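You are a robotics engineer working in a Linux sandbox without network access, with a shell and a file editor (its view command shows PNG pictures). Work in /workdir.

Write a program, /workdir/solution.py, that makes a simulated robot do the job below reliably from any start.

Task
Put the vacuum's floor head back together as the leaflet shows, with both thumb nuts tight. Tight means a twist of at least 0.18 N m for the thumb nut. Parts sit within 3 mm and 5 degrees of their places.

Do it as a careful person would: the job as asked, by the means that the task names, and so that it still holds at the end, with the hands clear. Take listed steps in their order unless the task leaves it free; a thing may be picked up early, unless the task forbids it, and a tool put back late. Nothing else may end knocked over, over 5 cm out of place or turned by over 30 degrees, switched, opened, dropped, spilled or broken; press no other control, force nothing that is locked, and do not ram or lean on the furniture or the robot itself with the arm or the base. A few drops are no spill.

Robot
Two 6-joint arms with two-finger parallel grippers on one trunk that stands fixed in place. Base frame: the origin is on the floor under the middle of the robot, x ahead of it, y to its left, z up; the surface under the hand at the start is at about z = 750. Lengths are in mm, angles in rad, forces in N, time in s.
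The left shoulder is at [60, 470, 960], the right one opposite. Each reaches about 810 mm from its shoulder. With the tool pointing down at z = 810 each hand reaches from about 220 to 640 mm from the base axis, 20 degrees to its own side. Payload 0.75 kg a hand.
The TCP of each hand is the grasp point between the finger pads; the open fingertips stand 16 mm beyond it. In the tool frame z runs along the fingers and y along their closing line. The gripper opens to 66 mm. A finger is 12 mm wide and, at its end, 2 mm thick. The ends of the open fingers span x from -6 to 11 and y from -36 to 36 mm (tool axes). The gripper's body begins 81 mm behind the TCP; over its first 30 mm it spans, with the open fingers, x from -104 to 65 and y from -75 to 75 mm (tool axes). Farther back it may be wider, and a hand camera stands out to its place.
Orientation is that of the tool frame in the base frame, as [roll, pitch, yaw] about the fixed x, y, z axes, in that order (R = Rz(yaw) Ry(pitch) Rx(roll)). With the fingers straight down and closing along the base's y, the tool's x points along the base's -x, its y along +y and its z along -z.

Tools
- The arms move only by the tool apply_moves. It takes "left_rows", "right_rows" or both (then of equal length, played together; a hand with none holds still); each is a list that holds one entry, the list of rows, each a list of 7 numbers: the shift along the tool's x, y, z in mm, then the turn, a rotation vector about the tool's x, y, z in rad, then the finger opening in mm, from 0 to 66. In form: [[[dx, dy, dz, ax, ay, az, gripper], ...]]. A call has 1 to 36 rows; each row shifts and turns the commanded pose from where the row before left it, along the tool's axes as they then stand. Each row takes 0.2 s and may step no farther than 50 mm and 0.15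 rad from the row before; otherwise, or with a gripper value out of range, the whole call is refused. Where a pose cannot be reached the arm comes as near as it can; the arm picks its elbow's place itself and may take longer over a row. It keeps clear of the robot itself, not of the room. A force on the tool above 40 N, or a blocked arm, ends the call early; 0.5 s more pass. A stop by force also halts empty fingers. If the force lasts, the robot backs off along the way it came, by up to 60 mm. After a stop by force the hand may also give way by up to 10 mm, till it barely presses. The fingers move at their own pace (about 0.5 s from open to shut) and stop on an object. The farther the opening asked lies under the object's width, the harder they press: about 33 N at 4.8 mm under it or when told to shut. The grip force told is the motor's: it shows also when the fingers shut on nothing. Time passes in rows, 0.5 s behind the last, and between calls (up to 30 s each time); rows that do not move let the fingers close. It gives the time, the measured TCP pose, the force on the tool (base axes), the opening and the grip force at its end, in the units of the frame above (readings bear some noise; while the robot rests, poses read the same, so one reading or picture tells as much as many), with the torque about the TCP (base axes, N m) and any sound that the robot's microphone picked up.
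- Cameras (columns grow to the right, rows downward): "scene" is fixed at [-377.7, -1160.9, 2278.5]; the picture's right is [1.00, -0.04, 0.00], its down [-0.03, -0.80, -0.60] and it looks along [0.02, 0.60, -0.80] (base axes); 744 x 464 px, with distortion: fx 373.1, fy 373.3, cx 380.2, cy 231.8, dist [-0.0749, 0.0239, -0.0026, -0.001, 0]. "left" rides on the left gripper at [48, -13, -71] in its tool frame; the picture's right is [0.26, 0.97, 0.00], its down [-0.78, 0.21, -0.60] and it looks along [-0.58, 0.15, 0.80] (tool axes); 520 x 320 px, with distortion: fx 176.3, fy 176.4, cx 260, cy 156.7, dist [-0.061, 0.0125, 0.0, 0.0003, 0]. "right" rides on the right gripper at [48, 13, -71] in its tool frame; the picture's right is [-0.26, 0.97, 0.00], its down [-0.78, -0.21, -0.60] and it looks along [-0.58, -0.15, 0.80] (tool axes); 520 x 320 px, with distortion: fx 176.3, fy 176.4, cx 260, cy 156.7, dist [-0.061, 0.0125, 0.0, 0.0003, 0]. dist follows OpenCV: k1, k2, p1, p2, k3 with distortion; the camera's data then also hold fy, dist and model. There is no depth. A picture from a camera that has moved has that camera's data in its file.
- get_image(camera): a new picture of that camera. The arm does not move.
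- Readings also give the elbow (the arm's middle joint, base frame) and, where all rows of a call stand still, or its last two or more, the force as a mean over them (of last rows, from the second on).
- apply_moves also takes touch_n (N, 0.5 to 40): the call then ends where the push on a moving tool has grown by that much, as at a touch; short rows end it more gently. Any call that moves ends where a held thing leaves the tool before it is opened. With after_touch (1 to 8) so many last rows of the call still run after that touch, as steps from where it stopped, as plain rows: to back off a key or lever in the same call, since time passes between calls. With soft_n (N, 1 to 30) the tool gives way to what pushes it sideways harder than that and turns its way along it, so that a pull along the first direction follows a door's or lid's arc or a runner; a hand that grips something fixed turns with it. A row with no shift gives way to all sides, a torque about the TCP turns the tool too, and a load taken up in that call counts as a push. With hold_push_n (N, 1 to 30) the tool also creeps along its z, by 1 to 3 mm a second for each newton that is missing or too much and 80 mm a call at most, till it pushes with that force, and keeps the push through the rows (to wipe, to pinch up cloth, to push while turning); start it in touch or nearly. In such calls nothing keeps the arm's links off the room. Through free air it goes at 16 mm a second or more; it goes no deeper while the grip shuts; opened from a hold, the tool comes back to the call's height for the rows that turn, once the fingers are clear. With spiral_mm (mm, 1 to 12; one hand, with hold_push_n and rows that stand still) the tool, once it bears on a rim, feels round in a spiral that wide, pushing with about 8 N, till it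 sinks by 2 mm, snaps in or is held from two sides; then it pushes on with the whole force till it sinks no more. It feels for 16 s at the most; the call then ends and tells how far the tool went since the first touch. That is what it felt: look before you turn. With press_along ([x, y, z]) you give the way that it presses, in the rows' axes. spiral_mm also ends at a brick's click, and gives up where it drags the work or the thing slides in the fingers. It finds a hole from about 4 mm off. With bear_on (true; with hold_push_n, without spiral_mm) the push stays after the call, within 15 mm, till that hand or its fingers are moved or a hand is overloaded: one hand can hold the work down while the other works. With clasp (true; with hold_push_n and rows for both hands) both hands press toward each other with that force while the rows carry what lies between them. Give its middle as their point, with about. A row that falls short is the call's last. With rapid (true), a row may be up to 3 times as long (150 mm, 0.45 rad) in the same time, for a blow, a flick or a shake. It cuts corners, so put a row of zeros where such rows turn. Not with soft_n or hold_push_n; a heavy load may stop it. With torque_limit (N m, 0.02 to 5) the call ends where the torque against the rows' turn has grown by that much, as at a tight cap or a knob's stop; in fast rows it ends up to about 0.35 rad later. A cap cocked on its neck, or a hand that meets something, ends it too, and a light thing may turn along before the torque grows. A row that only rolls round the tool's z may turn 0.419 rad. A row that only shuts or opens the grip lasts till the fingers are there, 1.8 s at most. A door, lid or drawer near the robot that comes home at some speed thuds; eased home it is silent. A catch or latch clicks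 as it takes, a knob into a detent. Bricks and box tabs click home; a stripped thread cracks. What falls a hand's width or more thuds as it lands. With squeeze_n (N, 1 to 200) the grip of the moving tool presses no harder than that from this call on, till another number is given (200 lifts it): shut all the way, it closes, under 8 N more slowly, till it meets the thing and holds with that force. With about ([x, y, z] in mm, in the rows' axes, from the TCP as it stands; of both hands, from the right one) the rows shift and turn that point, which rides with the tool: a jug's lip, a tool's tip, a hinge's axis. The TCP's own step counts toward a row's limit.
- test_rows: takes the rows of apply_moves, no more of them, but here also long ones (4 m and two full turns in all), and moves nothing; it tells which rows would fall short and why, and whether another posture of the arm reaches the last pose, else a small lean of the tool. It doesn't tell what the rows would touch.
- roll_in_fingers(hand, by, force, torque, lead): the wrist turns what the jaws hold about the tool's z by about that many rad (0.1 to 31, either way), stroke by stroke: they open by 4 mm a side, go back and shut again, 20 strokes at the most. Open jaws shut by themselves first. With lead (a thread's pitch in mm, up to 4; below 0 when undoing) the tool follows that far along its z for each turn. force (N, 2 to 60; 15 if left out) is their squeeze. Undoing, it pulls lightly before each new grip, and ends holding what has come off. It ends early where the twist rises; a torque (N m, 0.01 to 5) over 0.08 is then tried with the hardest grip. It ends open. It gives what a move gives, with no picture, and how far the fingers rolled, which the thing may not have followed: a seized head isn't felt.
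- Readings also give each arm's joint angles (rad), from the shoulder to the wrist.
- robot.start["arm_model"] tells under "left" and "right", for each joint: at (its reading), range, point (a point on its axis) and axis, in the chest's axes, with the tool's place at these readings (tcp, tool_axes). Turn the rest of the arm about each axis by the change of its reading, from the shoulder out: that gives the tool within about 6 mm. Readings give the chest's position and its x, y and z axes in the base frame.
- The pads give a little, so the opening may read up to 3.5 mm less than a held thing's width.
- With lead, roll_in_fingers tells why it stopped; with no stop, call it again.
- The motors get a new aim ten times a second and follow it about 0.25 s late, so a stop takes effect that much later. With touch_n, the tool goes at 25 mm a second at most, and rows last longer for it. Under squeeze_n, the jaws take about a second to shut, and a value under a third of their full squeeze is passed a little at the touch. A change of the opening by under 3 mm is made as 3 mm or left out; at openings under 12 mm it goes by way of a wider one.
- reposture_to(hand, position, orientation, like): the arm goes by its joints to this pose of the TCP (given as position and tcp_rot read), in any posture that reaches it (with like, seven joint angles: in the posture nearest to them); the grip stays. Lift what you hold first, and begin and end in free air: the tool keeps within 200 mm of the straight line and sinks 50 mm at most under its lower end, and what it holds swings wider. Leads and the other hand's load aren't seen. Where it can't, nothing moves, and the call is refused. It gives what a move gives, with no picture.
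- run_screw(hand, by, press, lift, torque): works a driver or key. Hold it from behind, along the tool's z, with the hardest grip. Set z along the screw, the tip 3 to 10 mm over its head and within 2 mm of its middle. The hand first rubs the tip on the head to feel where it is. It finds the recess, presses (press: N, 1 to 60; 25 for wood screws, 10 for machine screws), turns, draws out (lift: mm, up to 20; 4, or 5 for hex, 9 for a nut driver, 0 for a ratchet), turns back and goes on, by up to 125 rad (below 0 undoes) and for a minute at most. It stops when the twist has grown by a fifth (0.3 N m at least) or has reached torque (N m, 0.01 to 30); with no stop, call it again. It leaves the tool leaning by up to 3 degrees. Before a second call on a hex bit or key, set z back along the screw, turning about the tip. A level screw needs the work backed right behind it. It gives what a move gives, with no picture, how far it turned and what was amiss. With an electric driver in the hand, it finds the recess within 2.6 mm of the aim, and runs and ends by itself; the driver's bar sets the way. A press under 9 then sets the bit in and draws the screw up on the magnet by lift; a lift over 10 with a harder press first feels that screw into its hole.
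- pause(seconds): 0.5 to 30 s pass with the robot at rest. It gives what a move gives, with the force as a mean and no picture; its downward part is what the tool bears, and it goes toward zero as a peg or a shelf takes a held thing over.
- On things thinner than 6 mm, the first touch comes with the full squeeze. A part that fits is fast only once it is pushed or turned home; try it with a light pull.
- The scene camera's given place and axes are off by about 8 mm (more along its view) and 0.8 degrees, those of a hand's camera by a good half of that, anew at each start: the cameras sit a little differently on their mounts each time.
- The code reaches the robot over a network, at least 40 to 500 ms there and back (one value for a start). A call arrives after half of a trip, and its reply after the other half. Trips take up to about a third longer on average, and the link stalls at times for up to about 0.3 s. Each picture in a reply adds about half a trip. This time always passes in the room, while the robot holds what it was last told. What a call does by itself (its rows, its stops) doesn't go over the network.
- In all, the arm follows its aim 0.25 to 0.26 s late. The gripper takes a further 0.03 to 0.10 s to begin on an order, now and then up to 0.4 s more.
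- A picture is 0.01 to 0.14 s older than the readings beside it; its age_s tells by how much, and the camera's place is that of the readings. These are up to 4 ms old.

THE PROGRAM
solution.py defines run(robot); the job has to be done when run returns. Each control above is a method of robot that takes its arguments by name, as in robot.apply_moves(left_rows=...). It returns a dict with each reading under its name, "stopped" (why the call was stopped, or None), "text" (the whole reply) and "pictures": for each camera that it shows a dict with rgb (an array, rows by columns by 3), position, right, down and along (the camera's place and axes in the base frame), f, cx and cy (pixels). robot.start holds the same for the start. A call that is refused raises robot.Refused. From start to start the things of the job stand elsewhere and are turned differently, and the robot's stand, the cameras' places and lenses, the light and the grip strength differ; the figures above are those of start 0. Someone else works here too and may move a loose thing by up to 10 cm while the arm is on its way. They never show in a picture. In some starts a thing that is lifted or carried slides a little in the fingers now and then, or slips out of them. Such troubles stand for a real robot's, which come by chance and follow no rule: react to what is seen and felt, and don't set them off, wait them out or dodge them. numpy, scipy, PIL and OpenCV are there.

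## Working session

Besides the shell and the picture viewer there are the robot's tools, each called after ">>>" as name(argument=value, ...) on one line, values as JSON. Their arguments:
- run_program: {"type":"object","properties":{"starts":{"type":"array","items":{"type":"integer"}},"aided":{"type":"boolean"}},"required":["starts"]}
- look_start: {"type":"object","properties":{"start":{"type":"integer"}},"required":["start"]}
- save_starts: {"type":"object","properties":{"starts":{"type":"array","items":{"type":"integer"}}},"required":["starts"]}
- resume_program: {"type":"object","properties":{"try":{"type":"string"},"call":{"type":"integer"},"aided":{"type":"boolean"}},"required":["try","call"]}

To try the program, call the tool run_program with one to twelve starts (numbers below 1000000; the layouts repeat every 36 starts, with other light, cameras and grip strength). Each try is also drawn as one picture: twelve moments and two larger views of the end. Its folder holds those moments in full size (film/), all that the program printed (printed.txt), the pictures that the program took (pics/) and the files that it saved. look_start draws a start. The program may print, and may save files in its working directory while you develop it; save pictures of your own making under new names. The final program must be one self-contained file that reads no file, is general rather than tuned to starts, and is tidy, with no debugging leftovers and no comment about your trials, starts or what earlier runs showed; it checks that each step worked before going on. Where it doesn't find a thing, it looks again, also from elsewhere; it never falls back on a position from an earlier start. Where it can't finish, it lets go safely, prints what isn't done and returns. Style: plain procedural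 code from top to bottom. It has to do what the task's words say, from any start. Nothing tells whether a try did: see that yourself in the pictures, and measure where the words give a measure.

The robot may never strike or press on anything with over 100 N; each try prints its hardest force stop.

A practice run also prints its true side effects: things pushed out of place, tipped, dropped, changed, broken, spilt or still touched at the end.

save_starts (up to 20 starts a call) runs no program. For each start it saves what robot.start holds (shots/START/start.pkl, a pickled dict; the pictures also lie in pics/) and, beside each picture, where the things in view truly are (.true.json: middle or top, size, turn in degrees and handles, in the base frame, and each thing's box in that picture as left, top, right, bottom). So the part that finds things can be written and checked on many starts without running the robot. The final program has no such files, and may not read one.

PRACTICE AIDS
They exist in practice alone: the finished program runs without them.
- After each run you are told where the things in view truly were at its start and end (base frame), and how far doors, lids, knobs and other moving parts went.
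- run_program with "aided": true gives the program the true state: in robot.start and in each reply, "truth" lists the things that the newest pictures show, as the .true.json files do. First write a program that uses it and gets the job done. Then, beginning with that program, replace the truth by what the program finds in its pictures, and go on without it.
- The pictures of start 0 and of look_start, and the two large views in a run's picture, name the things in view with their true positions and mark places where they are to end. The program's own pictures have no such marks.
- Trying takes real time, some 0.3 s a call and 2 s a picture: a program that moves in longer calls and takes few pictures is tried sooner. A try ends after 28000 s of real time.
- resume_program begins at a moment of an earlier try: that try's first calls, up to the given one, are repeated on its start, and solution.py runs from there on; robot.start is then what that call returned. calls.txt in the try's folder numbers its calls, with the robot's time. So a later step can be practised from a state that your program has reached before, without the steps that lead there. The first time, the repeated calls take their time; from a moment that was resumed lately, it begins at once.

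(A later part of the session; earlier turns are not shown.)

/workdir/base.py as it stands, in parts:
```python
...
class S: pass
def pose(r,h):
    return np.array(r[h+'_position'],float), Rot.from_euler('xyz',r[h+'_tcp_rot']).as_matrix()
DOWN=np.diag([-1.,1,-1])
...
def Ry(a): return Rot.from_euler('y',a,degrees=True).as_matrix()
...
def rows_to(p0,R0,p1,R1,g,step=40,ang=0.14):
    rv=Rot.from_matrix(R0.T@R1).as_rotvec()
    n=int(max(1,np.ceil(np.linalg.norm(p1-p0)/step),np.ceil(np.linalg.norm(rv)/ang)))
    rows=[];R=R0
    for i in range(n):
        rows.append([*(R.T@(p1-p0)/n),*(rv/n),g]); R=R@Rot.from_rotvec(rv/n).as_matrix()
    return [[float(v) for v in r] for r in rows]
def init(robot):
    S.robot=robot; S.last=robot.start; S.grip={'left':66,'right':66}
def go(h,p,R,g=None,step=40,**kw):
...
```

View /workdir/pics/a.png

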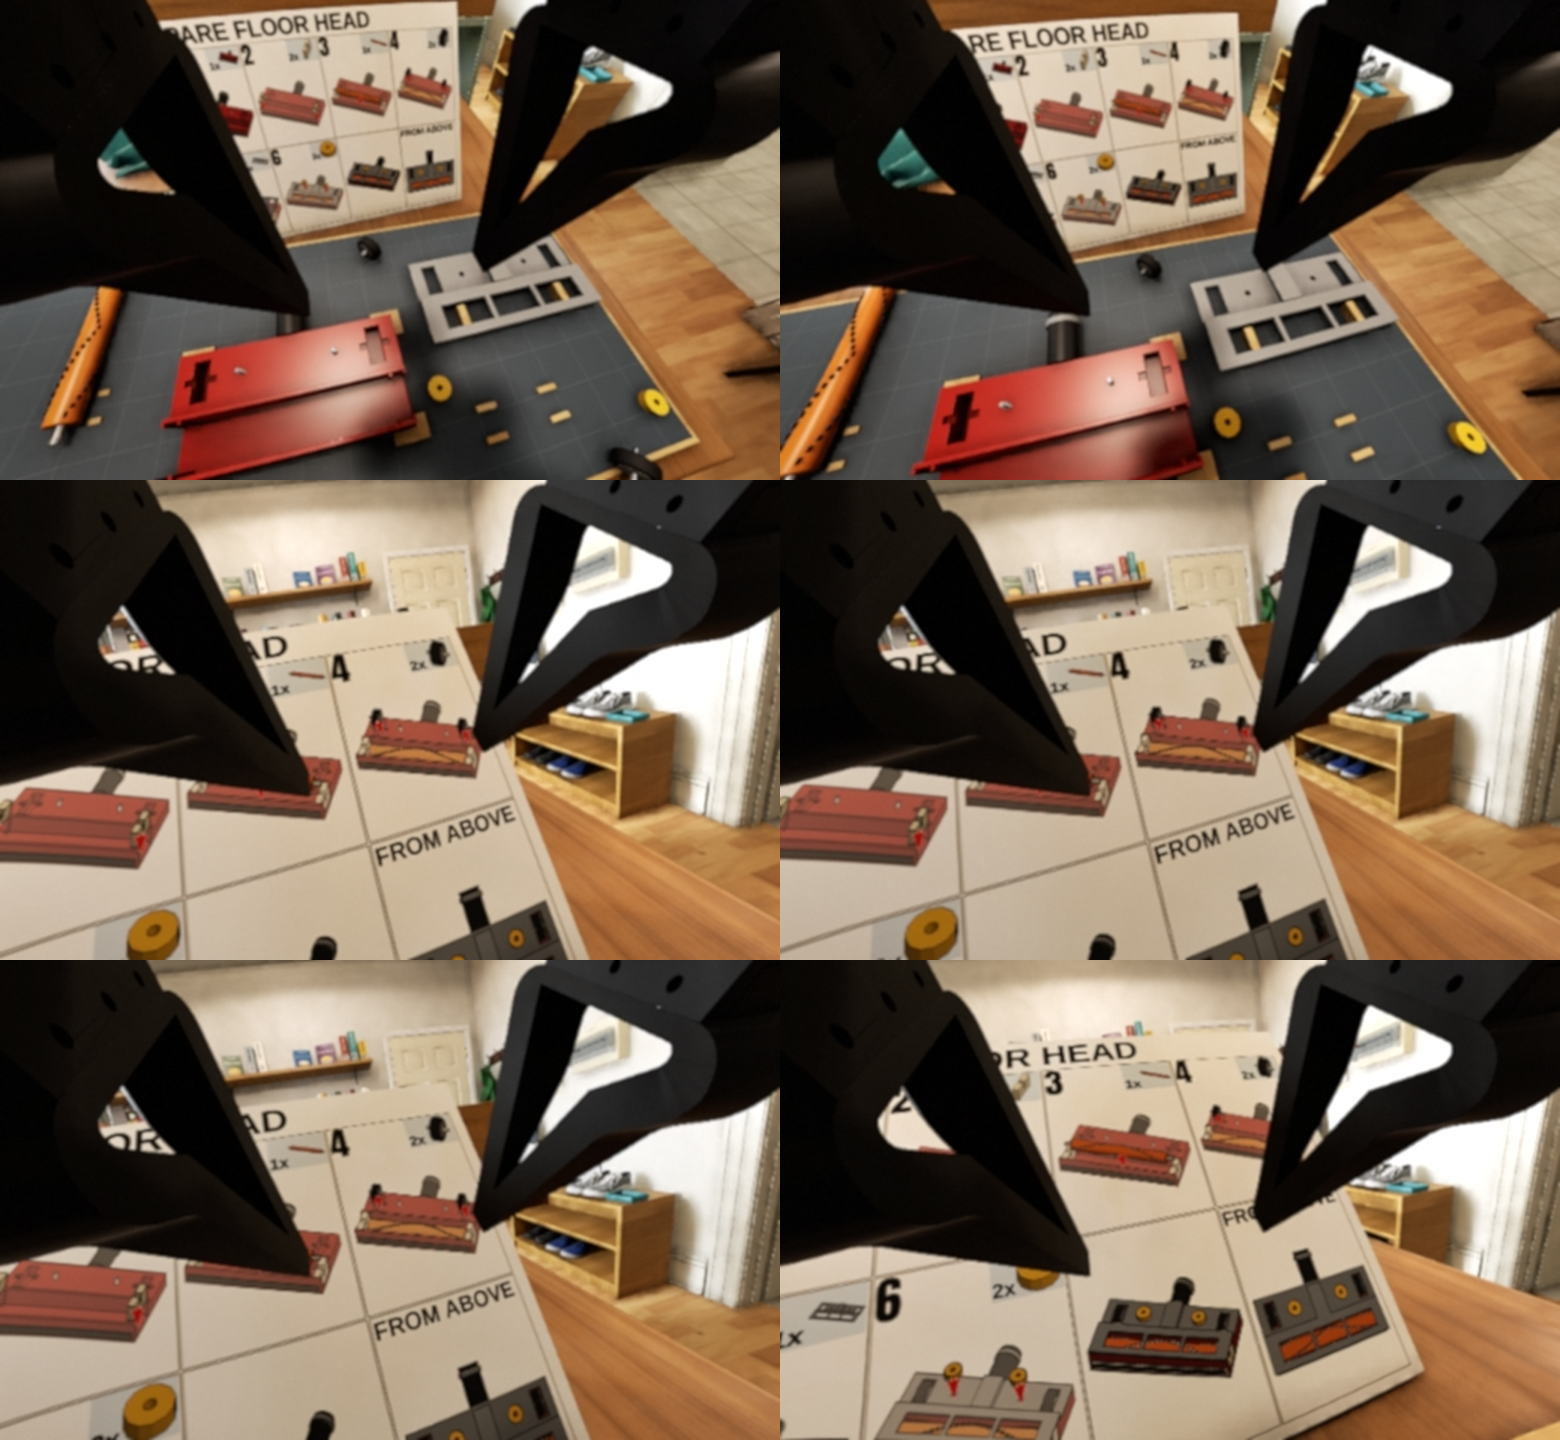

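View /workdir/pics/b.png

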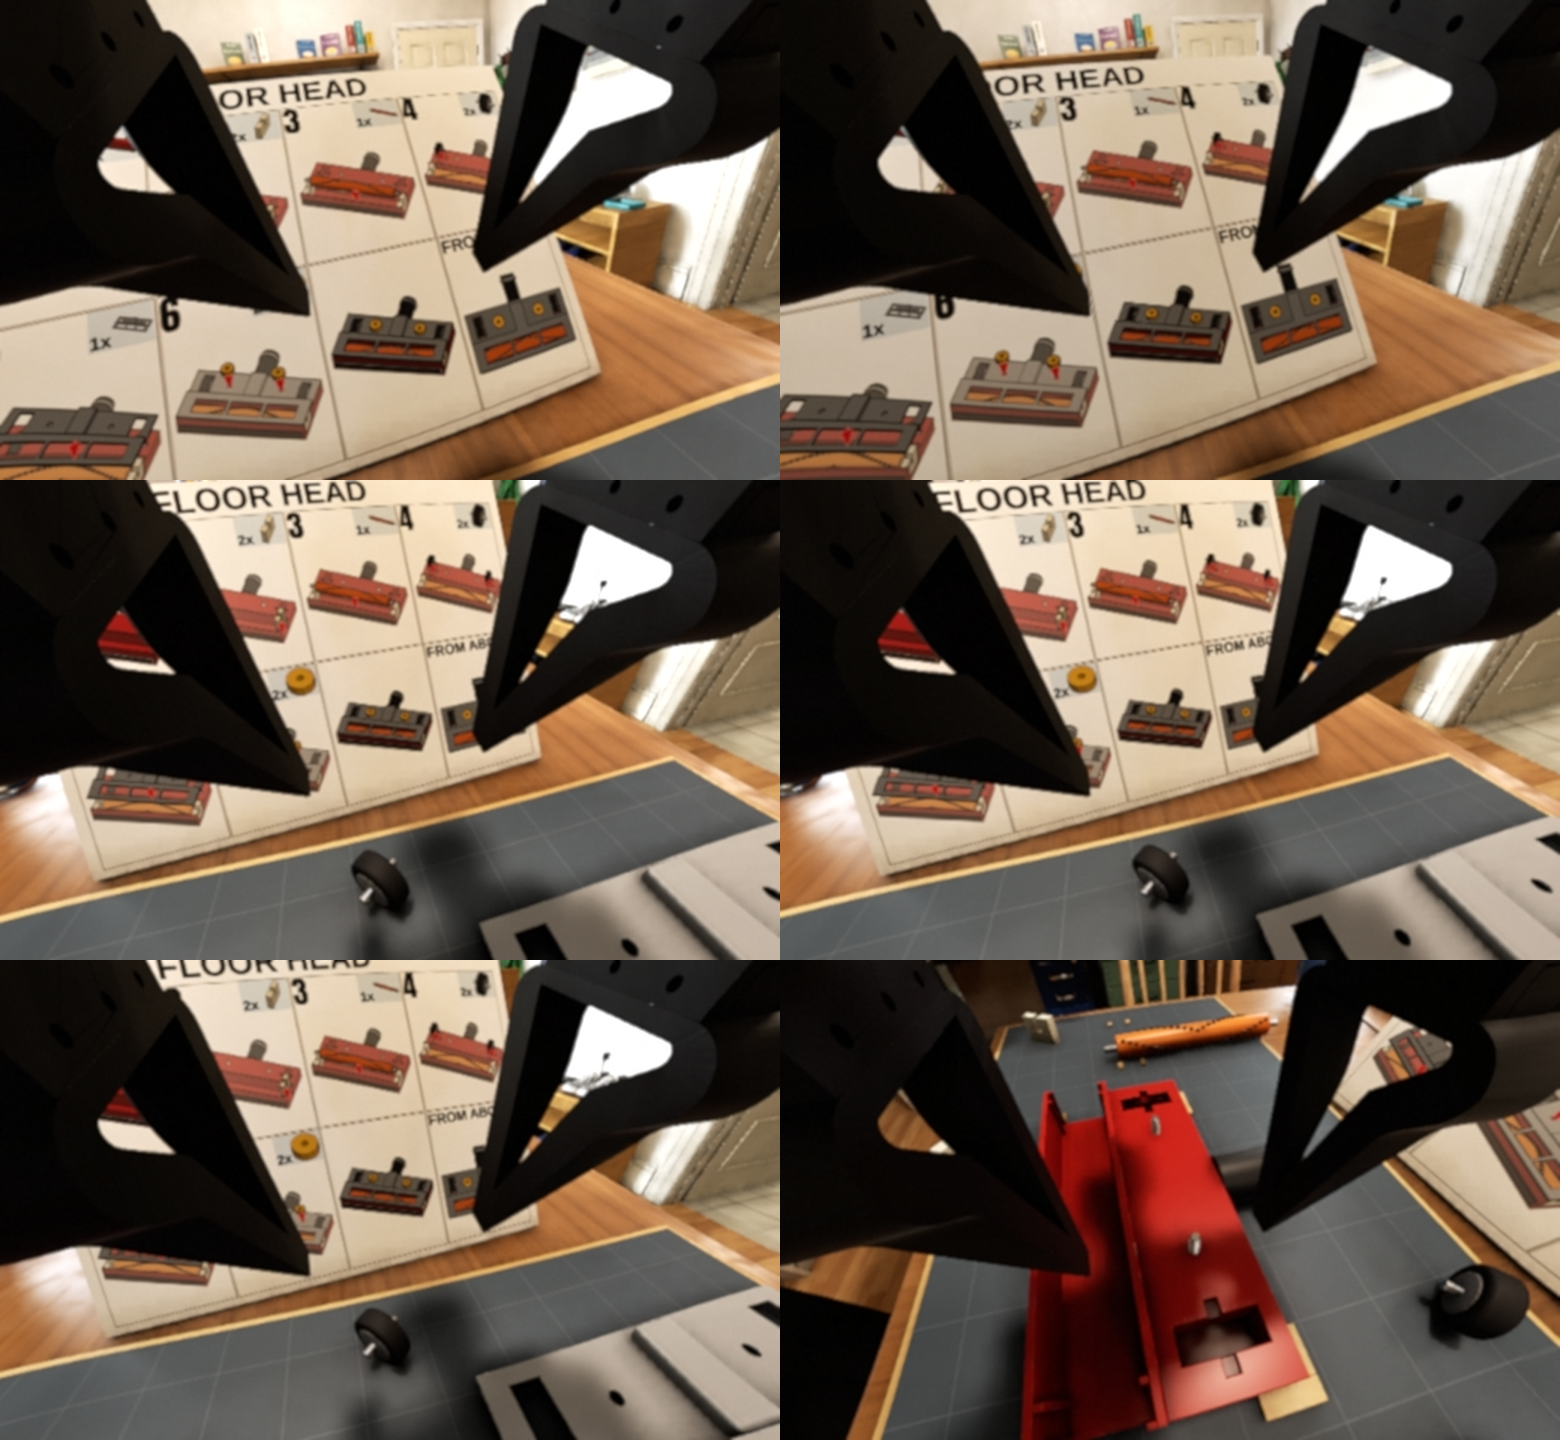

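View /workdir/pics/c.png

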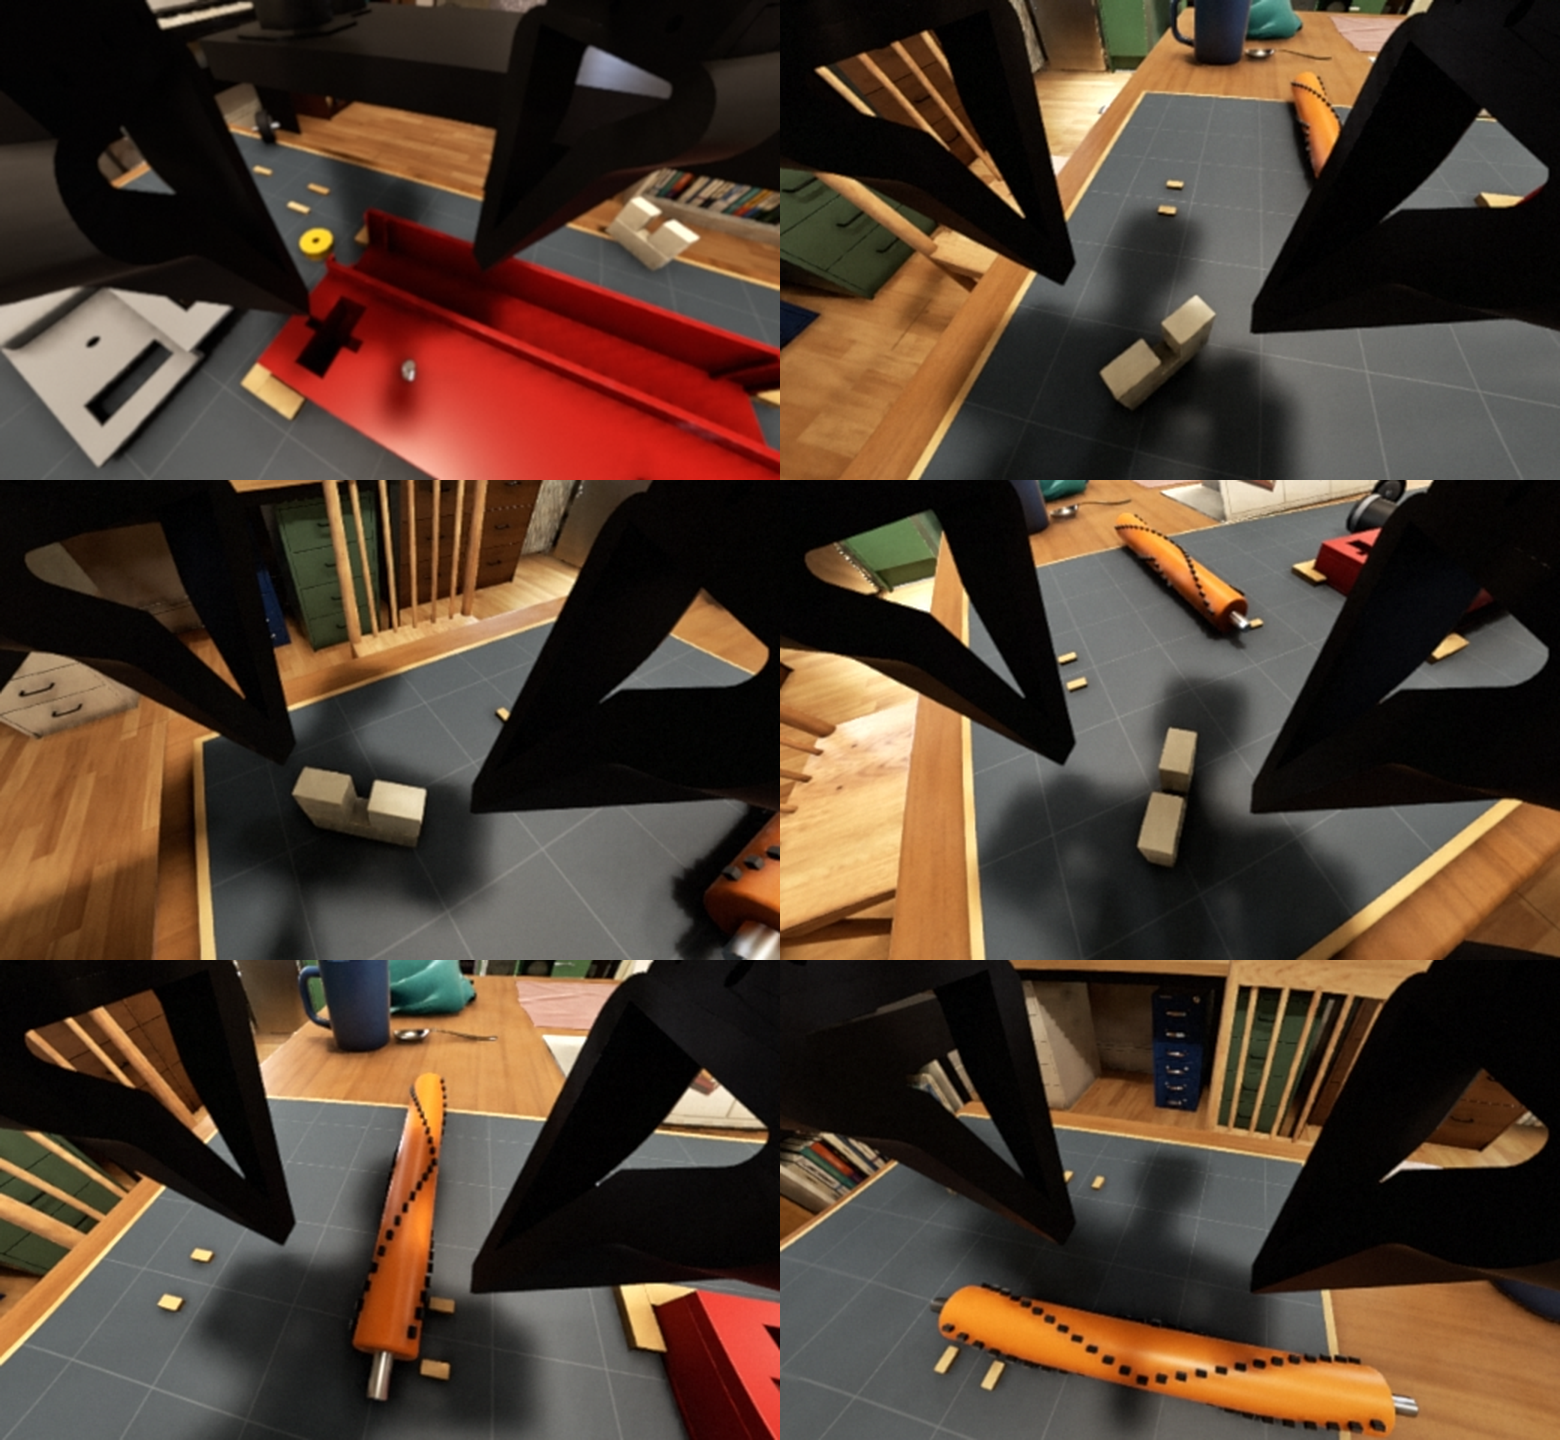

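```bash
cd /workdir; cat > e1.py <<'E'
def extra(r):
    keep=[l for l in r['text'].split('\n') if not l.startswith(('left_','right_','chest','clock'))]
    return ' | '.join(keep)
def mv(h,rows,**kw):
    r=S.robot.apply_moves(**{h+'_rows':[[[float(v) for v in x] for x in rows]]},**kw); S.last=r
    print(np.round(pose(r,h)[0],1),np.round(np.degrees(Rot.from_matrix(pose(r,h)[1]@DOWN.T).as_rotvec()),2),r[h+'_ft_force'],r['clock'],r[h+'_joint angles'])
    return r
def run(robot):
    init(robot)
    go('left',[380,380,1030],DOWN)
    go('right',[450,-100,1050],DOWN)
    p0,R0=pose(S.last,'right')
    rows=rows_to(p0,R0,np.array([715,-10,950.]),Ry(-45)@DOWN,66)
    print(extra(robot.test_rows(right_rows=[rows])))
    r=go('right',[715,-10,950],Ry(-45)@DOWN); print(extra(r))
    r=go('right',[450,-100,900],DOWN); print(extra(r))
    r=go('right',[450,-100,900],DOWN); print(extra(r))
    for ax in range(3):
        for sgn in (1,-1):
            print('axis',ax,sgn)
            for i in range(7):
                row=[0,0,0,0,0,0,66]; row[ax]=sgn*1.5
                mv('right',[row])
    print(extra(robot.pause(seconds=1)))
E
cat base.py e1.py > solution.py
```

```text
(no output)
```

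>>> run_program(starts=[0])

```text
start 0: the program ran to its end; ended at 60 s after 49 calls; force stops 0; side effects: none; picture: runs/006_start0/film.png
truly, at the start (base frame, mm): bearing block middle [371.0, 345.0, 777.0], turned 52.0 degrees; small wheel middle [303.0, -333.0, 779.0], turned -46.0 degrees; bearing block middle [304.0, 74.0, 777.0], turned 138.0 degrees; small wheel middle [625.0, -118.0, 779.0], turned 130.0 degrees; brush roller middle [575.0, 250.0, 775.0], turned -178.0 degrees; sole plate middle [530.0, -295.0, 774.0], turned -90.0 degrees; thumb nut middle [343.0, -408.0, 765.0], turned -4.0 degrees; thumb nut middle [422.0, -162.0, 765.0], turned 165.0 degrees; floor head housing middle [484.0, 0.0, 781.0], turned -90.0 degrees; vacuum repair board middle [485.0, 0.0, 764.0], turned -90.0 degrees
truly, at the end (base frame, mm): bearing block middle [371.0, 345.0, 777.0], turned 52.0 degrees; small wheel middle [303.0, -333.0, 779.0], turned -46.0 degrees; bearing block middle [304.0, 74.0, 777.0], turned 138.0 degrees; small wheel middle [625.0, -118.0, 779.0], turned 130.0 degrees; brush roller middle [575.0, 250.0, 775.0], turned -178.0 degrees; sole plate middle [530.0, -295.0, 774.0], turned -90.0 degrees; thumb nut middle [343.0, -408.0, 765.0], turned -4.0 degrees; thumb nut middle [422.0, -162.0, 765.0], turned 165.0 degrees; floor head housing middle [484.0, 0.0, 781.0], turned -90.0 degrees; vacuum repair board middle [485.0, 0.0, 764.0], turned -90.0 degrees; floor head leaflet middle [798.0, -95.0, 883.0], turned -86.0 degrees
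74, 0.0, 0.962, 0.003, 1.436, 0.761]
[453.1 -91.6 903.4] [ 0.26 -0.11  0.03] [-11.7, -11.5, -1.2] 33.1 [0.766, 0.744, 0.0, 0.951, 0.003, 1.442, 0.764]
axis 1 -1
[453.2 -91.6 903.5] [ 0.26 -0.11  0.03] [-9.9, -8.9, -2.3] 34.2 [0.766, 0.744, 0.0, 0.951, 0.003, 1.442, 0.764]
[453.  -91.6 901.5] [ 0.26 -0.11  0.03] [5.6, 5.5, 1.8] 35.4 [0.766, 0.745, 0.0, 0.956, 0.003, 1.435, 0.764]
[452.1 -92.5 898.5] [ 0.09  0.11 -0.02] [9.0, 8.5, 0.4] 36.6 [0.766, 0.745, 0.0, 0.965, 0.003, 1.431, 0.764]
[451.5 -92.9 896.8] [-0.03  0.23 -0.02] [8.0, 8.9, -0.5] 37.7 [0.766, 0.745, 0.0, 0.972, 0.003, 1.428, 0.764]
[450.9 -93.7 895.1] [-0.09  0.4  -0.02] [13.2, 11.5, -0.3] 38.9 [0.766, 0.745, 0.0, 0.977, 0.003, 1.426, 0.764]
[450.5 -95.4 892.7] [-0.32  0.52 -0.09] [12.8, 14.5, -0.7] 40.0 [0.764, 0.745, 0.0, 0.986, 0.003, 1.422, 0.763]
[450.1 -97.  892.6] [-0.32  0.52 -0.03] [12.8, 13.5, 0.0] 41.2 [0.763, 0.738, 0.0, 0.998, 0.003, 1.415, 0.761]
axis 2 1
[450.5 -97.3 892.6] [-0.32  0.52 -0.03] [9.3, 9.0, -0.9] 42.3 [0.761, 0.738, 0.0, 0.998, 0.003, 1.415, 0.761]
[450.4 -97.4 890.8] [-0.21  0.52 -0.03] [13.3, 12.0, 0.1] 43.5 [0.761, 0.738, 0.0, 1.004, 0.003, 1.408, 0.761]
[450.3 -97.4 890. ] [-0.21  0.52 -0.03] [12.0, 12.4, -1.6] 44.7 [0.761, 0.738, 0.0, 1.007, 0.003, 1.405, 0.761]
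[450.8 -97.2 889.9] [-0.09  0.4   0.03] [9.0, 9.4, -0.2] 45.9 [0.761, 0.738, 0.0, 1.007, 0.003, 1.401, 0.759]
[450.8 -97.1 888.9] [-0.09  0.29  0.03] [11.1, 11.9, 0.4] 47.0 [0.761, 0.738, 0.0, 1.011, 0.003, 1.398, 0.759]
[450.8 -97.7 887.8] [-0.09  0.29  0.03] [4.5, 4.5, -0.8] 48.2 [0.759, 0.738, 0.0, 1.014, 0.003, 1.396, 0.759]
[451.6 -97.3 887.7] [ 0.09  0.17 -0.02] [8.5, 8.6, 0.7] 49.5 [0.759, 0.738, 0.0, 1.014, 0.003, 1.391, 0.759]
axis 2 -1
[451.5 -97.3 887.7] [ 0.03  0.17 -0.02] [3.0, 5.3, -0.3] 50.6 [0.759, 0.738, 0.0, 1.014, 0.003, 1.391, 0.759]
[451.3 -97.5 887.7] [ 0.03  0.17 -0.02] [10.0, 9.4, -0.3] 51.8 [0.759, 0.738, 0.0, 1.014, 0.003, 1.393, 0.759]
[450.8 -97.7 887.9] [-0.09  0.4  -0.03] [8.4, 8.5, -1.9] 53.0 [0.759, 0.738, 0.0, 1.014, 0.003, 1.396, 0.759]
[449.9 -98.8 888. ] [-0.38  0.57  0.03] [1.2, 1.8, -3.7] 54.1 [0.759, 0.738, 0.0, 1.014, 0.003, 1.401, 0.759]
[449.5 -99.2 888.1] [-0.49  0.69  0.03] [3.6, 4.4, -4.3] 55.2 [0.759, 0.738, 0.0, 1.014, 0.003, 1.405, 0.759]
[449.2 -99.6 887.9] [-0.61  0.92 -0.03] [2.0, 2.0, -3.7] 56.4 [0.759, 0.738, 0.0, 1.014, 0.003, 1.408, 0.759]
[449.4 -99.4 890.2] [-0.61  0.92 -0.03] [5.4, 5.5, -2.8] 57.7 [0.759, 0.738, 0.0, 1.007, 0.003, 1.415, 0.759]
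```

```bash
cd /workdir; cat runs/006_start0/printed.txt | head -30
```

```text
left go [ 380.  380. 1030.] err [ 2.3 -2.8 -2.1] [-0.21  0.63  0.32] F [8.6, -3.5, 2.6] g 65.9 None t 1.8 []
right go [ 450. -100. 1050.] err [-7.2 -0.2 -3.9] [-0.15  0.4  -0.38] F [-6.1, -6.5, -2.5] g 65.9 None t 3.7 []
right hand would fall short: row 1, 2, 3, 4, 6, 8 (row 1: the arm is stretched; short by 35.0 mm and 0.087 rad; no clear posture reaches the last pose from here)
right go [715. -10. 950.] err [-268.   -84.3   94.2] [ 0.32 43.68  0.24] F [0.4, 0.8, 0.6] g 65.9 None t 5.2 []
right hand out of reach, approached as far as the arm can: row 1 (row 1: the arm is stretched; short by 29.0 mm and 0.07 rad) | right joints allow a turn about the tool's z of: [2.269, -3.665]
right go [ 450. -100.  900.] err [ 0.1 -3.8 -4.2] [-0.38  0.29  0.02] F [8.0, 8.1, 1.4] g 65.9 None t 7.1 []
right joints allow a turn about the tool's z of: [2.269, -3.665]
right go [ 450. -100.  900.] err [ 1.  -2.5 -1.6] [-0.09  0.17 -0.09] F [-1.0, -0.7, -1.7] g 65.9 None t 8.2 []
right joints allow a turn about the tool's z of: [2.269, -3.665]
axis 0 1
[ 451.4 -101.8  898.2] [ 0.09  0.11 -0.09] [3.6, 3.5, 0.3] 9.3 [0.754, 0.714, 0.0, 1.025, 0.003, 1.403, 0.754]
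[ 451.4 -101.9  897.2] [ 0.21  0.11 -0.09] [10.0, 8.9, 1.5] 10.5 [0.754, 0.714, 0.0, 1.028, 0.003, 1.4, 0.754]
[ 450.1 -101.6  896.4] [ 0.09  0.17 -0.03] [10.9, 10.4, 0.6] 11.7 [0.756, 0.714, 0.0, 1.03, 0.003, 1.4, 0.754]
[ 448.8 -101.2  895.1] [ 0.03  0.29 -0.03] [12.2, 10.7, -1.0] 12.8 [0.757, 0.714, 0.0, 1.033, 0.003, 1.398, 0.756]
[ 447.3 -101.6  892.3] [-0.21  0.4   0.03] [8.6, 7.9, -2.6] 14.0 [0.759, 0.714, 0.0, 1.044, 0.003, 1.393, 0.757]
[ 446.  -101.   892.7] [-0.26  0.52  0.04] [12.7, 12.1, -1.0] 15.3 [0.763, 0.714, 0.0, 1.044, 0.003, 1.395, 0.761]
[ 444.2 -101.3  893.6] [-0.26  0.52  0.04] [13.6, 12.4, -1.2] 16.6 [0.764, 0.705, 0.0, 1.056, 0.003, 1.391, 0.763]
axis 0 -1
[ 444.1 -101.5  893.5] [-0.26  0.52  0.04] [1.1, 0.0, -3.1] 17.8 [0.764, 0.705, 0.0, 1.056, 0.003, 1.391, 0.763]
[ 443.8 -101.7  893.5] [-0.38  0.57  0.03] [-3.9, -3.6, -3.4] 19.0 [0.764, 0.705, 0.0, 1.058, 0.003, 1.393, 0.763]
[ 444.4 -101.1  896.4] [-0.21  0.52 -0.03] [-5.2, -4.6, -3.4] 20.2 [0.764, 0.703, 0.0, 1.047, 0.003, 1.4, 0.763]
[445.9 -99.8 900. ] [-0.03  0.17  0.02] [-7.4, -7.2, -2.3] 21.3 [0.763, 0.703, 0.0, 1.037, 0.003, 1.405, 0.763]
[445.9 -99.7 900.3] [0.09 0.17 0.02] [-9.0, -8.6, -2.3] 22.4 [0.763, 0.703, 0.0, 1.035, 0.003, 1.405, 0.763]
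[447.6 -98.3 903.2] [ 0.26 -0.11  0.03] [-12.2, -10.0, -2.2] 23.7 [0.763, 0.705, 0.0, 1.023, 0.003, 1.41, 0.763]
[448.5 -98.1 902.8] [ 0.26 -0.11  0.03] [-12.5, -10.4, -2.0] 24.8 [0.763, 0.709, 0.0, 1.018, 0.003, 1.412, 0.761]
axis 1 1
[449.7 -96.9 903. ] [ 0.26 -0.11  0.03] [-12.0, -11.7, -1.2] 26.0 [0.763, 0.716, 0.0, 1.004, 0.003, 1.417, 0.761]
[450.3 -96.2 903.1] [ 0.26 -0.11  0.03] [-11.9, -10.7, -1.0] 27.2 [0.763, 0.719, 0.0, 0.997, 0.003, 1.421, 0.761]
[451.1 -95.8 902.9] [ 0.26 -0.11  0.03] [-12.3, -11.2, -2.5] 28.4 [0.763, 0.724, 0.0, 0.99, 0.003, 1.424, 0.761]
[452.  -94.7 903.5] [ 0.26 -0.11  0.03] [-12.1, -11.9, -1.7] 29.6 [0.763, 0.731, 0.0, 0.976, 0.003, 1.431, 0.761]
```

```bash
cd /workdir; cat > base.py <<'E'
import numpy as np, cv2, pickle
from scipy.spatial.transform import Rotation as Rot
np.set_printoptions(precision=2, suppress=True, linewidth=200)
LOG=[]
class S: pass
def pose(r,h):
    return np.array(r[h+'_position'],float), Rot.from_euler('xyz',r[h+'_tcp_rot']).as_matrix()
DOWN=np.diag([-1.,1,-1])
def rz(a): c,s=np.cos(a),np.sin(a); return np.array([[c,-s,0],[s,c,0],[0,0,1.]])
def ry(a): c,s=np.cos(a),np.sin(a); return np.array([[c,0,s],[0,1.,0],[-s,0,c]])
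def rx(a): c,s=np.cos(a),np.sin(a); return np.array([[1.,0,0],[0,c,-s],[0,s,c]])
def Rz(a): return rz(np.radians(a))
def Ry(a): return ry(np.radians(a))
def Rx(a): return rx(np.radians(a))
SH={'left':np.array([60,470,960.]),'right':np.array([60,-470,960.])}
TT=np.array([[0,0,1.],[0,1,0],[-1,0,0]])
L1=np.hypot(300,59.55);A1=np.arctan2(59.55,300);L2=300.;L3=199.75
def fk(h,q,full=False):
    R0=rz(q[0]); E=SH[h]+R0@ry(q[1])@np.array([59.55,0,300]); Rf=R0@ry(q[1]+q[2]-np.pi/2)
    W=E+Rf[:,0]*L2; R5=Rf@rx(q[3]); R=R5@ry(q[4])@rx(q[5])@TT; p=W+L3*R[:,2]
    if full:
        ax=[np.array([0,0,1.]),R0[:,1],R0[:,1],Rf[:,0],R5[:,1],R[:,2]]; pts=[SH[h],SH[h],E,W,W,W]
        return p,R,ax,pts
    return p,R
def jac(h,q):
    p,R,ax,pts=fk(h,q,True)
    return np.array([np.r_[np.cross(a,p-o),a] for a,o in zip(ax,pts)]).T
def ik(h,p,R):
    d=p-L3*R[:,2]-SH[h]; D=np.linalg.norm(d); r=np.hypot(d[0],d[1])
    if D>L1+L2-.01: return None
    q0=np.arctan2(d[1],d[0]); a=np.arctan2(r,d[2])-np.arccos((L1*L1+D*D-L2*L2)/(2*L1*D)); q1=a-A1
    q2=np.pi-np.arccos((L1*L1+L2*L2-D*D)/(2*L1*L2))+A1
    M=(rz(q0)@ry(q1+q2-np.pi/2)).T@R@TT.T
    return np.array([q0,q1,q2,np.arctan2(M[1,0],-M[2,0]),np.arccos(np.clip(M[0,0],-1,1)),np.arctan2(M[0,1],M[0,2])])
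def qread(r,h):
    s=1 if h=='right' else -1; a=r[h+'_joint angles']
    return np.array([s*a[0],a[1],a[3],s*a[4],a[5],s*a[6]])
def qlike(h,q):
    s=1 if h=='right' else -1
    return [float(v) for v in (s*q[0],q[1],0,q[2],s*q[3],q[4],s*q[5])]
def row(P0,P1,g):
    return [float(v) for v in (*(P0[1].T@(P1[0]-P0[0])),*Rot.from_matrix(P0[1].T@P1[1]).as_rotvec(),g)]
def extra(r):
    return ' | '.join(l for l in r['text'].split('\n') if not l.startswith(('left_','right_','chest','clock')) and 'joints allow' not in l)
def init(robot):
    S.robot=robot; S.last=robot.start; S.grip={'left':66,'right':66}
    S.qc={h:ik(h,*pose(robot.start,h)) for h in SH}
def send(h,qs,g=None,**kw):
    if g is not None: S.grip[h]=g
    P=[fk(h,q) for q in [S.qc[h]]+list(qs)]
    rows=[row(a,b,S.grip[h]) for a,b in zip(P,P[1:])]
    while rows:
        r=S.robot.apply_moves(**{h+'_rows':[rows[:36]]},**kw); rows=rows[36:]
        if extra(r) or r['stopped']: print('!!',extra(r),r['stopped'])
    S.qc[h]=qs[-1]; S.last=r; LOG.append(('mv',h,r,S.qc[h].copy())); return r
def goq(h,q,g=None,**kw):
    q0=S.qc[h]; n=1
    while True:
        qs=[q0+(q-q0)*i/n for i in range(n+1)]; P=[fk(h,x) for x in qs]
        rs=np.array([row(a,b,0) for a,b in zip(P,P[1:])])
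        if np.linalg.norm(rs[:,:3],axis=1).max()<40 and np.linalg.norm(rs[:,3:6],axis=1).max()<.14: break
        n+=1
    return send(h,qs[1:],g,**kw)
def go(h,p,R,g=None,**kw):
    q=ik(h,np.array(p,float),R)
    if q is None or q[1]>1.2 or abs(q[5])>3.03: print('unreachable',h,p,q); return None
    return goq(h,q,g,**kw)
def snap(cam,tag=''):
    r=S.robot.get_image(camera=cam)
    LOG.append((tag,cam,r,S.last)); return r
def save(name='log.pkl'):
    pickle.dump(LOG,open(name,'wb'))
E
cat > e1.py <<'E'
def run(robot):
    init(robot)
    h='right'
    for hh in SH: print(S.qc[hh],qread(robot.start,hh))
    p=np.array([420,-150,880.]); q=ik(h,p,DOWN)
    r=robot.reposture_to(hand=h,position=list(p),orientation=[np.pi,0,np.pi],like=qlike(h,q)); print(extra(r),pose(r,h)[0],r['clock'])
    S.qc[h]=q
    step=np.array([.003,.004,.004,.005,.005,.005])
    seq=[1]*8+[-1]*16+[1]*12+[-1]*4
    def show(r):
        qm=ik(h,*pose(r,h)); tau=jac(h,qm).T@np.r_[np.array(r[h+'_ft_force'])/1000,r[h+'_torque']]
        print(np.round((S.qc[h]-q)*1000),np.round((qm-q)*1000,1),np.round((S.qc[h]-qm)*1000,1),tau)
    show(r)
    for s in seq:
        show(send(h,[S.qc[h]+s*step]))
    print('big')
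    for s in (1,-1,1,-1):
        show(goq(h,q+s*.15)); show(send(h,[S.qc[h]]))
        show(goq(h,q)); show(send(h,[S.qc[h]]))
    save()
E
cat base.py e1.py > solution.py
```

```text
(no output)
```

>>> run_program(starts=[0])

```text
start 0: the program ran to its end; ended at 74 s after 57 calls; force stops 0; side effects: none; picture: runs/007_start0/film.png
truly, at the start (base frame, mm): bearing block middle [371.0, 345.0, 777.0], turned 52.0 degrees; small wheel middle [303.0, -333.0, 779.0], turned -46.0 degrees; bearing block middle [304.0, 74.0, 777.0], turned 138.0 degrees; small wheel middle [625.0, -118.0, 779.0], turned 130.0 degrees; brush roller middle [575.0, 250.0, 775.0], turned -178.0 degrees; sole plate middle [530.0, -295.0, 774.0], turned -90.0 degrees; thumb nut middle [343.0, -408.0, 765.0], turned -4.0 degrees; thumb nut middle [422.0, -162.0, 765.0], turned 165.0 degrees; floor head housing middle [484.0, 0.0, 781.0], turned -90.0 degrees; vacuum repair board middle [485.0, 0.0, 764.0], turned -90.0 degrees
truly, at the end (base frame, mm): bearing block middle [371.0, 345.0, 777.0], turned 52.0 degrees; small wheel middle [303.0, -333.0, 779.0], turned -46.0 degrees; bearing block middle [304.0, 74.0, 777.0], turned 138.0 degrees; small wheel middle [625.0, -118.0, 779.0], turned 130.0 degrees; brush roller middle [575.0, 250.0, 775.0], turned -178.0 degrees; sole plate middle [530.0, -295.0, 774.0], turned -90.0 degrees; thumb nut middle [343.0, -408.0, 765.0], turned -4.0 degrees; thumb nut middle [422.0, -162.0, 765.0], turned 165.0 degrees; floor head housing middle [484.0, 0.0, 781.0], turned -90.0 degrees; vacuum repair board middle [485.0, 0.0, 764.0], turned -90.0 degrees; floor head leaflet middle [798.0, -95.0, 883.0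], turned -86.0 degrees
.3 -14.9  -9.8   0.7  -2.4  -2.8] [0.39 0.14 1.13 0.23 0.87 0.02]
[3. 4. 4. 5. 5. 5.] [ 3.6 22.3 17.7  8.8 10.4  1.3] [ -0.6 -18.3 -13.7  -3.8  -5.4   3.7] [0.05 1.58 2.51 0.15 1.24 0.14]
[0. 0. 0. 0. 0. 0.] [ 3.  23.1 10.5 -0.7  7.1  1.3] [ -3.  -23.1 -10.5   0.7  -7.1  -1.3] [0.18 1.54 2.08 0.15 0.91 0.03]
big
[150. 150. 150. 150. 150. 150.] [142.4 151.3 152.2 146.6 146.  140.7] [ 7.6 -1.3 -2.2  3.4  4.   9.3] [-0.08 -1.54 -0.84 -0.17  0.02 -0.15]
[150. 150. 150. 150. 150. 150.] [142.2 152.6 151.7 147.5 148.6 139.4] [ 7.8 -2.6 -1.7  2.5  1.4 10.6] [-0.22 -1.68 -1.22 -0.16 -0.18 -0.15]
[0. 0. 0. 0. 0. 0.] [ 1.3 39.8 -4.9  5.4 21.   2.1] [ -1.3 -39.8   4.9  -5.4 -21.   -2.1] [ 0.58  2.41  1.02  0.37 -0.22  0.1 ]
[0. 0. 0. 0. 0. 0.] [ 1.6 39.5 -6.4  4.8 19.2  2.7] [ -1.6 -39.5   6.4  -4.8 -19.2  -2.7] [ 0.19  2.04  0.22  0.13 -0.67  0.04]
[-150. -150. -150. -150. -150. -150.] [-147.8 -117.1 -135.5 -144.1 -137.8 -145.9] [ -2.2 -32.9 -14.5  -5.9 -12.2  -4.1] [-0.23  2.57  1.48  0.24  0.22  0.16]
[-150. -150. -150. -150. -150. -150.] [-147.7 -118.  -134.6 -147.7 -140.4 -146.2] [ -2.3 -32.  -15.4  -2.3  -9.6  -3.8] [-0.26  3.13  1.81  0.16  0.3   0.13]
[0. 0. 0. 0. 0. 0.] [-1.5  7.3 -6.8 -2.3  4.1 -7.3] [ 1.5 -7.3  6.8  2.3 -4.1  7.3] [-0.15 -2.22 -1.68 -0.25 -0.39 -0.15]
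[0. 0. 0. 0. 0. 0.] [-1.5  7.7 -6.4 -0.9  4.8 -5.8] [ 1.5 -7.7  6.4  0.9 -4.8  5.8] [ 0.2  -2.16 -1.58 -0.04 -0.31 -0.1 ]
[150. 150. 150. 150. 150. 150.] [149.1 160.3 142.  143.1 145.2 146.3] [  0.9 -10.3   8.    6.9   4.8   3.7] [-0.21 -1.55 -1.22 -0.18 -0.19 -0.14]
[150. 150. 150. 150. 150. 150.] [148.8 160.2 146.3 144.6 145.8 145. ] [  1.2 -10.2   3.7   5.4   4.2   5. ] [-0.03 -1.26 -0.87 -0.07  0.02 -0.11]
[0. 0. 0. 0. 0. 0.] [-0.5 41.9  4.   4.7  9.2  2.6] [  0.5 -41.9  -4.   -4.7  -9.2  -2.6] [-0.21  1.74  0.72  0.1  -0.17  0.14]
[0. 0. 0. 0. 0. 0.] [-0.3 41.1  3.9  2.5  6.5  1.7] [  0.3 -41.1  -3.9  -2.5  -6.5  -1.7] [0.05 2.68 1.58 0.18 0.04 0.14]
[-150. -150. -150. -150. -150. -150.] [-146.6 -110.6 -144.7 -145.2 -136.8 -145.8] [ -3.4 -39.4  -5.3  -4.8 -13.2  -4.2] [0.3  2.6  1.43 0.35 0.16 0.11]
[-150. -150. -150. -150. -150. -150.] [-146.5 -110.7 -144.4 -150.1 -137.6 -145.3] [ -3.5 -39.3  -5.6   0.1 -12.4  -4.7] [0.03 2.31 1.67 0.21 0.47 0.06]
[0. 0. 0. 0. 0. 0.] [ 1.5  7.6  0.1 -5.5 -0.5 -1.1] [-1.5 -7.6 -0.1  5.5  0.5  1.1] [-0.01 -1.58 -1.22 -0.17 -0.34 -0.13]
[0. 0. 0. 0. 0. 0.] [ 1.5  7.6  1.3 -4.8 -0.9 -1.4] [-1.5 -7.6 -1.3  4.8  0.9  1.4] [ 0.14 -1.38 -0.92 -0.11 -0.16 -0.13]
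```

```bash
cd /workdir; cat runs/007_start0/printed.txt | head -30
```

```text
[-0.71  0.13  1.5  -0.    1.53 -0.7 ] [-0.71  0.13  1.5  -0.    1.53 -0.7 ]
[ 0.95  0.46  1.2  -0.    1.5   0.94] [0.94 0.46 1.2  0.   1.5  0.94]
 [ 419.7 -151.7  875.7] 1.3
[0. 0. 0. 0. 0. 0.] [-0.7  7.7  2.1 -4.   0.3  9.4] [ 0.7 -7.7 -2.1  4.  -0.3 -9.4] [ 0.24 -1.05 -1.08  0.1  -0.31  0.09]
[3. 4. 4. 5. 5. 5.] [-0.7 16.8  7.5  1.4  9.4  5.1] [  3.7 -12.8  -3.5   3.6  -4.4  -0.1] [-0.01 -0.08  1.7  -0.13  1.25 -0.05]
[ 6.  8.  8. 10. 10. 10.] [ 1.8 18.1  7.6  6.7 10.5  5.6] [  4.2 -10.1   0.4   3.3  -0.5   4.4] [-0.61 -1.02 -1.04 -0.39 -0.34 -0.12]
[ 9. 12. 12. 15. 15. 15.] [ 5.3 24.3 10.1 12.2 21.7 13.7] [  3.7 -12.3   1.9   2.8  -6.7   1.3] [-0.01 -0.99  0.15 -0.19  0.47 -0.12]
[12. 16. 16. 20. 20. 20.] [ 7.9 24.  20.5 16.  18.1 16.6] [ 4.1 -8.  -4.5  4.   1.9  3.4] [-0.28 -1.31 -1.29 -0.24 -0.29 -0.14]
[15. 20. 20. 25. 25. 25.] [ 9.9 30.3 23.3 22.3 24.5 24.7] [  5.1 -10.3  -3.3   2.7   0.5   0.3] [ 0.06 -0.62  0.28 -0.15  0.4  -0.11]
[18. 24. 24. 30. 30. 30.] [12.6 31.7 30.1 28.1 26.5 22.8] [ 5.4 -7.7 -6.1  1.9  3.5  7.2] [-0.12 -1.82 -1.82 -0.18 -0.49 -0.11]
[21. 28. 28. 35. 35. 35.] [16.8 36.8 31.5 33.9 37.4 31. ] [ 4.2 -8.8 -3.5  1.1 -2.4  4. ] [-0.52 -0.52  0.37 -0.39  0.44 -0.12]
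[24. 32. 32. 40. 40. 40.] [18.9 37.9 35.5 37.9 35.9 31.4] [ 5.1 -5.9 -3.5  2.1  4.1  8.6] [-0.63 -1.26 -0.98 -0.29 -0.24 -0.08]
[21. 28. 28. 35. 35. 35.] [19.9 38.2 37.4 34.2 37.1 33.5] [  1.1 -10.2  -9.4   0.8  -2.1   1.5] [ 0.22  0.36  2.21  0.07  1.52 -0.04]
[18. 24. 24. 30. 30. 30.] [20.2 38.8 34.7 28.  34.9 33.4] [ -2.2 -14.8 -10.7   2.   -4.9  -3.4] [0.07 0.98 3.03 0.06 1.83 0.03]
[15. 20. 20. 25. 25. 25.] [17.5 39.1 30.  28.5 31.7 29.8] [ -2.5 -19.1 -10.   -3.5  -6.7  -4.8] [0.47 0.69 2.11 0.24 1.28 0.1 ]
[12. 16. 16. 20. 20. 20.] [14.8 38.6 29.1 21.6 26.  22. ] [ -2.8 -22.6 -13.1  -1.6  -6.   -2. ] [0.38 2.24 2.57 0.28 0.92 0.12]
[ 9. 12. 12. 15. 15. 15.] [13.6 38.2 26.7 17.3 16.  20.9] [ -4.6 -26.2 -14.7  -2.3  -1.   -5.9] [0.17 1.65 1.65 0.19 0.58 0.11]
[ 6.  8.  8. 10. 10. 10.] [10.3 37.2 25.  11.5 10.8 13.2] [ -4.3 -29.2 -17.   -1.5  -0.8  -3.2] [ 0.51  2.1   0.85  0.32 -0.2   0.11]
[3. 4. 4. 5. 5. 5.] [ 7.4 37.7 17.4  7.2  9.3 12.2] [ -4.4 -33.7 -13.4  -2.2  -4.3  -7.2] [0.2  2.54 1.61 0.19 0.02 0.08]
[ 0.  0.  0. -0.  0.  0.] [ 4.1 31.3 13.7  1.4  0.8  3.4] [ -4.1 -31.3 -13.7  -1.4  -0.8  -3.4] [-0.21  1.81  0.11  0.07 -0.63  0.1 ]
[-3. -4. -4. -5. -5. -5.] [ 1.1 30.4  9.3 -2.2 -0.4  0.9] [ -4.1 -34.4 -13.3  -2.8  -4.6  -5.9] [0.13 2.26 1.4  0.24 0.08 0.13]
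[ -6.  -8.  -8. -10. -10. -10.] [ -3.1  21.2   7.3  -6.3 -11.4  -9.3] [ -2.9 -29.2 -15.3  -3.7   1.4  -0.7] [ 0.39  1.36 -0.91  0.3  -1.19  0.15]
[ -9. -12. -12. -15. -15. -15.] [ -3.8  19.6   6.4 -13.  -12.9  -9.5] [ -5.2 -31.6 -18.4  -2.   -2.1  -5.5] [-0.16  2.54  1.55  0.13  0.15  0.12]
[-12. -16. -16. -20. -20. -20.] [ -4.5  17.1  -2.6 -22.6 -15.  -13.4] [ -7.5 -33.1 -13.4   2.6  -5.   -6.6] [ 0.34  2.05  0.31  0.31 -0.61  0.16]
[-15. -20. -20. -25. -25. -25.] [-12.2  13.4  -8.6 -23.6 -20.4 -18.8] [ -2.8 -33.4 -11.4  -1.4  -4.6  -6.2] [ 0.2   1.68 -0.09  0.09 -0.66  0.1 ]
[-18. -24. -24. -30. -30. -30.] [-14.   12.9 -14.3 -27.1 -23.2 -29.4] [ -4.  -36.9  -9.7  -2.9  -6.8  -0.6] [ 0.22  1.77  0.05  0.26 -0.64  0.12]
[-21. -28. -28. -35. -35. -35.] [-17.    8.3 -18.  -30.4 -25.4 -30.3] [ -4.  -36.3 -10.   -4.6  -9.6  -4.7] [ 0.14  2.53  1.27  0.26 -0.1   0.14]
[-24. -32. -32. -40. -40. -40.] [-19.1   1.8 -19.9 -40.1 -30.2 -36.9] [ -4.9 -33.8 -12.1   0.1  -9.8  -3.1] [-0.08  2.37  1.02  0.14 -0.16  0.12]
[-21. -28. -28. -35. -35. -35.] [-19.4   1.3 -19.8 -32.7 -35.5 -37.2] [ -1.6 -29.3  -8.2  -2.3   0.5   2.2] [ 0.9   0.29 -2.6   0.22 -2.03 -0.04]
[-18. -24. -24. -30. -30. -30.] [-19.2   1.4 -19.2 -32.7 -29.7 -33.8] [  1.2 -25.4  -4.8   2.7  -0.3   3.8] [ 0.23  0.64 -1.02  0.01 -1.12 -0.07]
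```

```bash
cd /workdir; cat > e1.py <<'E'
def view(h,x,y,z,yaw,pit=0,tag='p'):
    R=Rz(yaw)@Ry(pit)@DOWN
    p=fk(h,S.qc[h])[0]
    if np.hypot(p[0]-x,p[1]-y)>30 and z<860:
        go(h,[p[0],p[1],max(p[2],860)],fk(h,S.qc[h])[1]); go(h,[x,y,860],R)
    if go(h,[x,y,z],R): snap(h,tag)
def run(robot):
    init(robot)
    go('left',[300,380,1000],DOWN)
    for a in [(450,-100,900,0),(500,-100,850,0),(500,-100,835,0),(440,-110,835,0),(425,-95,835,90),(420,-140,835,90),(470,-85,835,90),(470,-85,835,160),(420,-90,835,-90),(400,-100,835,-60),(430,-40,835,45),(430,-40,900,90),(430,-40,900,-90),(430,-40,900,160)]:
        view('right',*a,tag='housing')
    for a in [(560,-290,900,0),(580,-290,830,0),(530,-240,830,90),(530,-330,830,-90),(500,-295,830,160),(520,-290,900,90),(430,-295,830,0)]:
        view('right',*a,tag='plate')
    for a in [(422,-162,810,0),(422,-162,800,90),(343,-408,800,0),(343,-408,800,-90)]:
        view('right',*a,tag='nut')
    for a in [(303,-333,830,-46),(303,-333,830,44),(303,-333,830,0),(303,-333,830,134)]:
        view('right',*a,tag='wheel')
    go('right',[300,-380,1000],DOWN)
    for a in [(450,100,900,0),(500,100,835,0),(440,110,835,0),(425,95,835,-90),(420,140,835,-90),(470,85,835,-90),(470,85,835,-160),(420,90,835,90),(430,40,900,-90),(430,40,900,90)]:
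        view('left',*a,tag='housing')
    for a in [(371,345,825,52),(371,345,825,-38),(371,345,825,-128),(371,345,825,10),(304,74,825,-42)]:
        view('left',*a,tag='block')
    for a in [(575,250,830,0),(575,250,830,-90),(500,250,830,-90),(575,250,900,-90)]:
        view('left',*a,tag='roller')
    save()
E
cat base.py e1.py > solution.py
```

```text
(no output)
```

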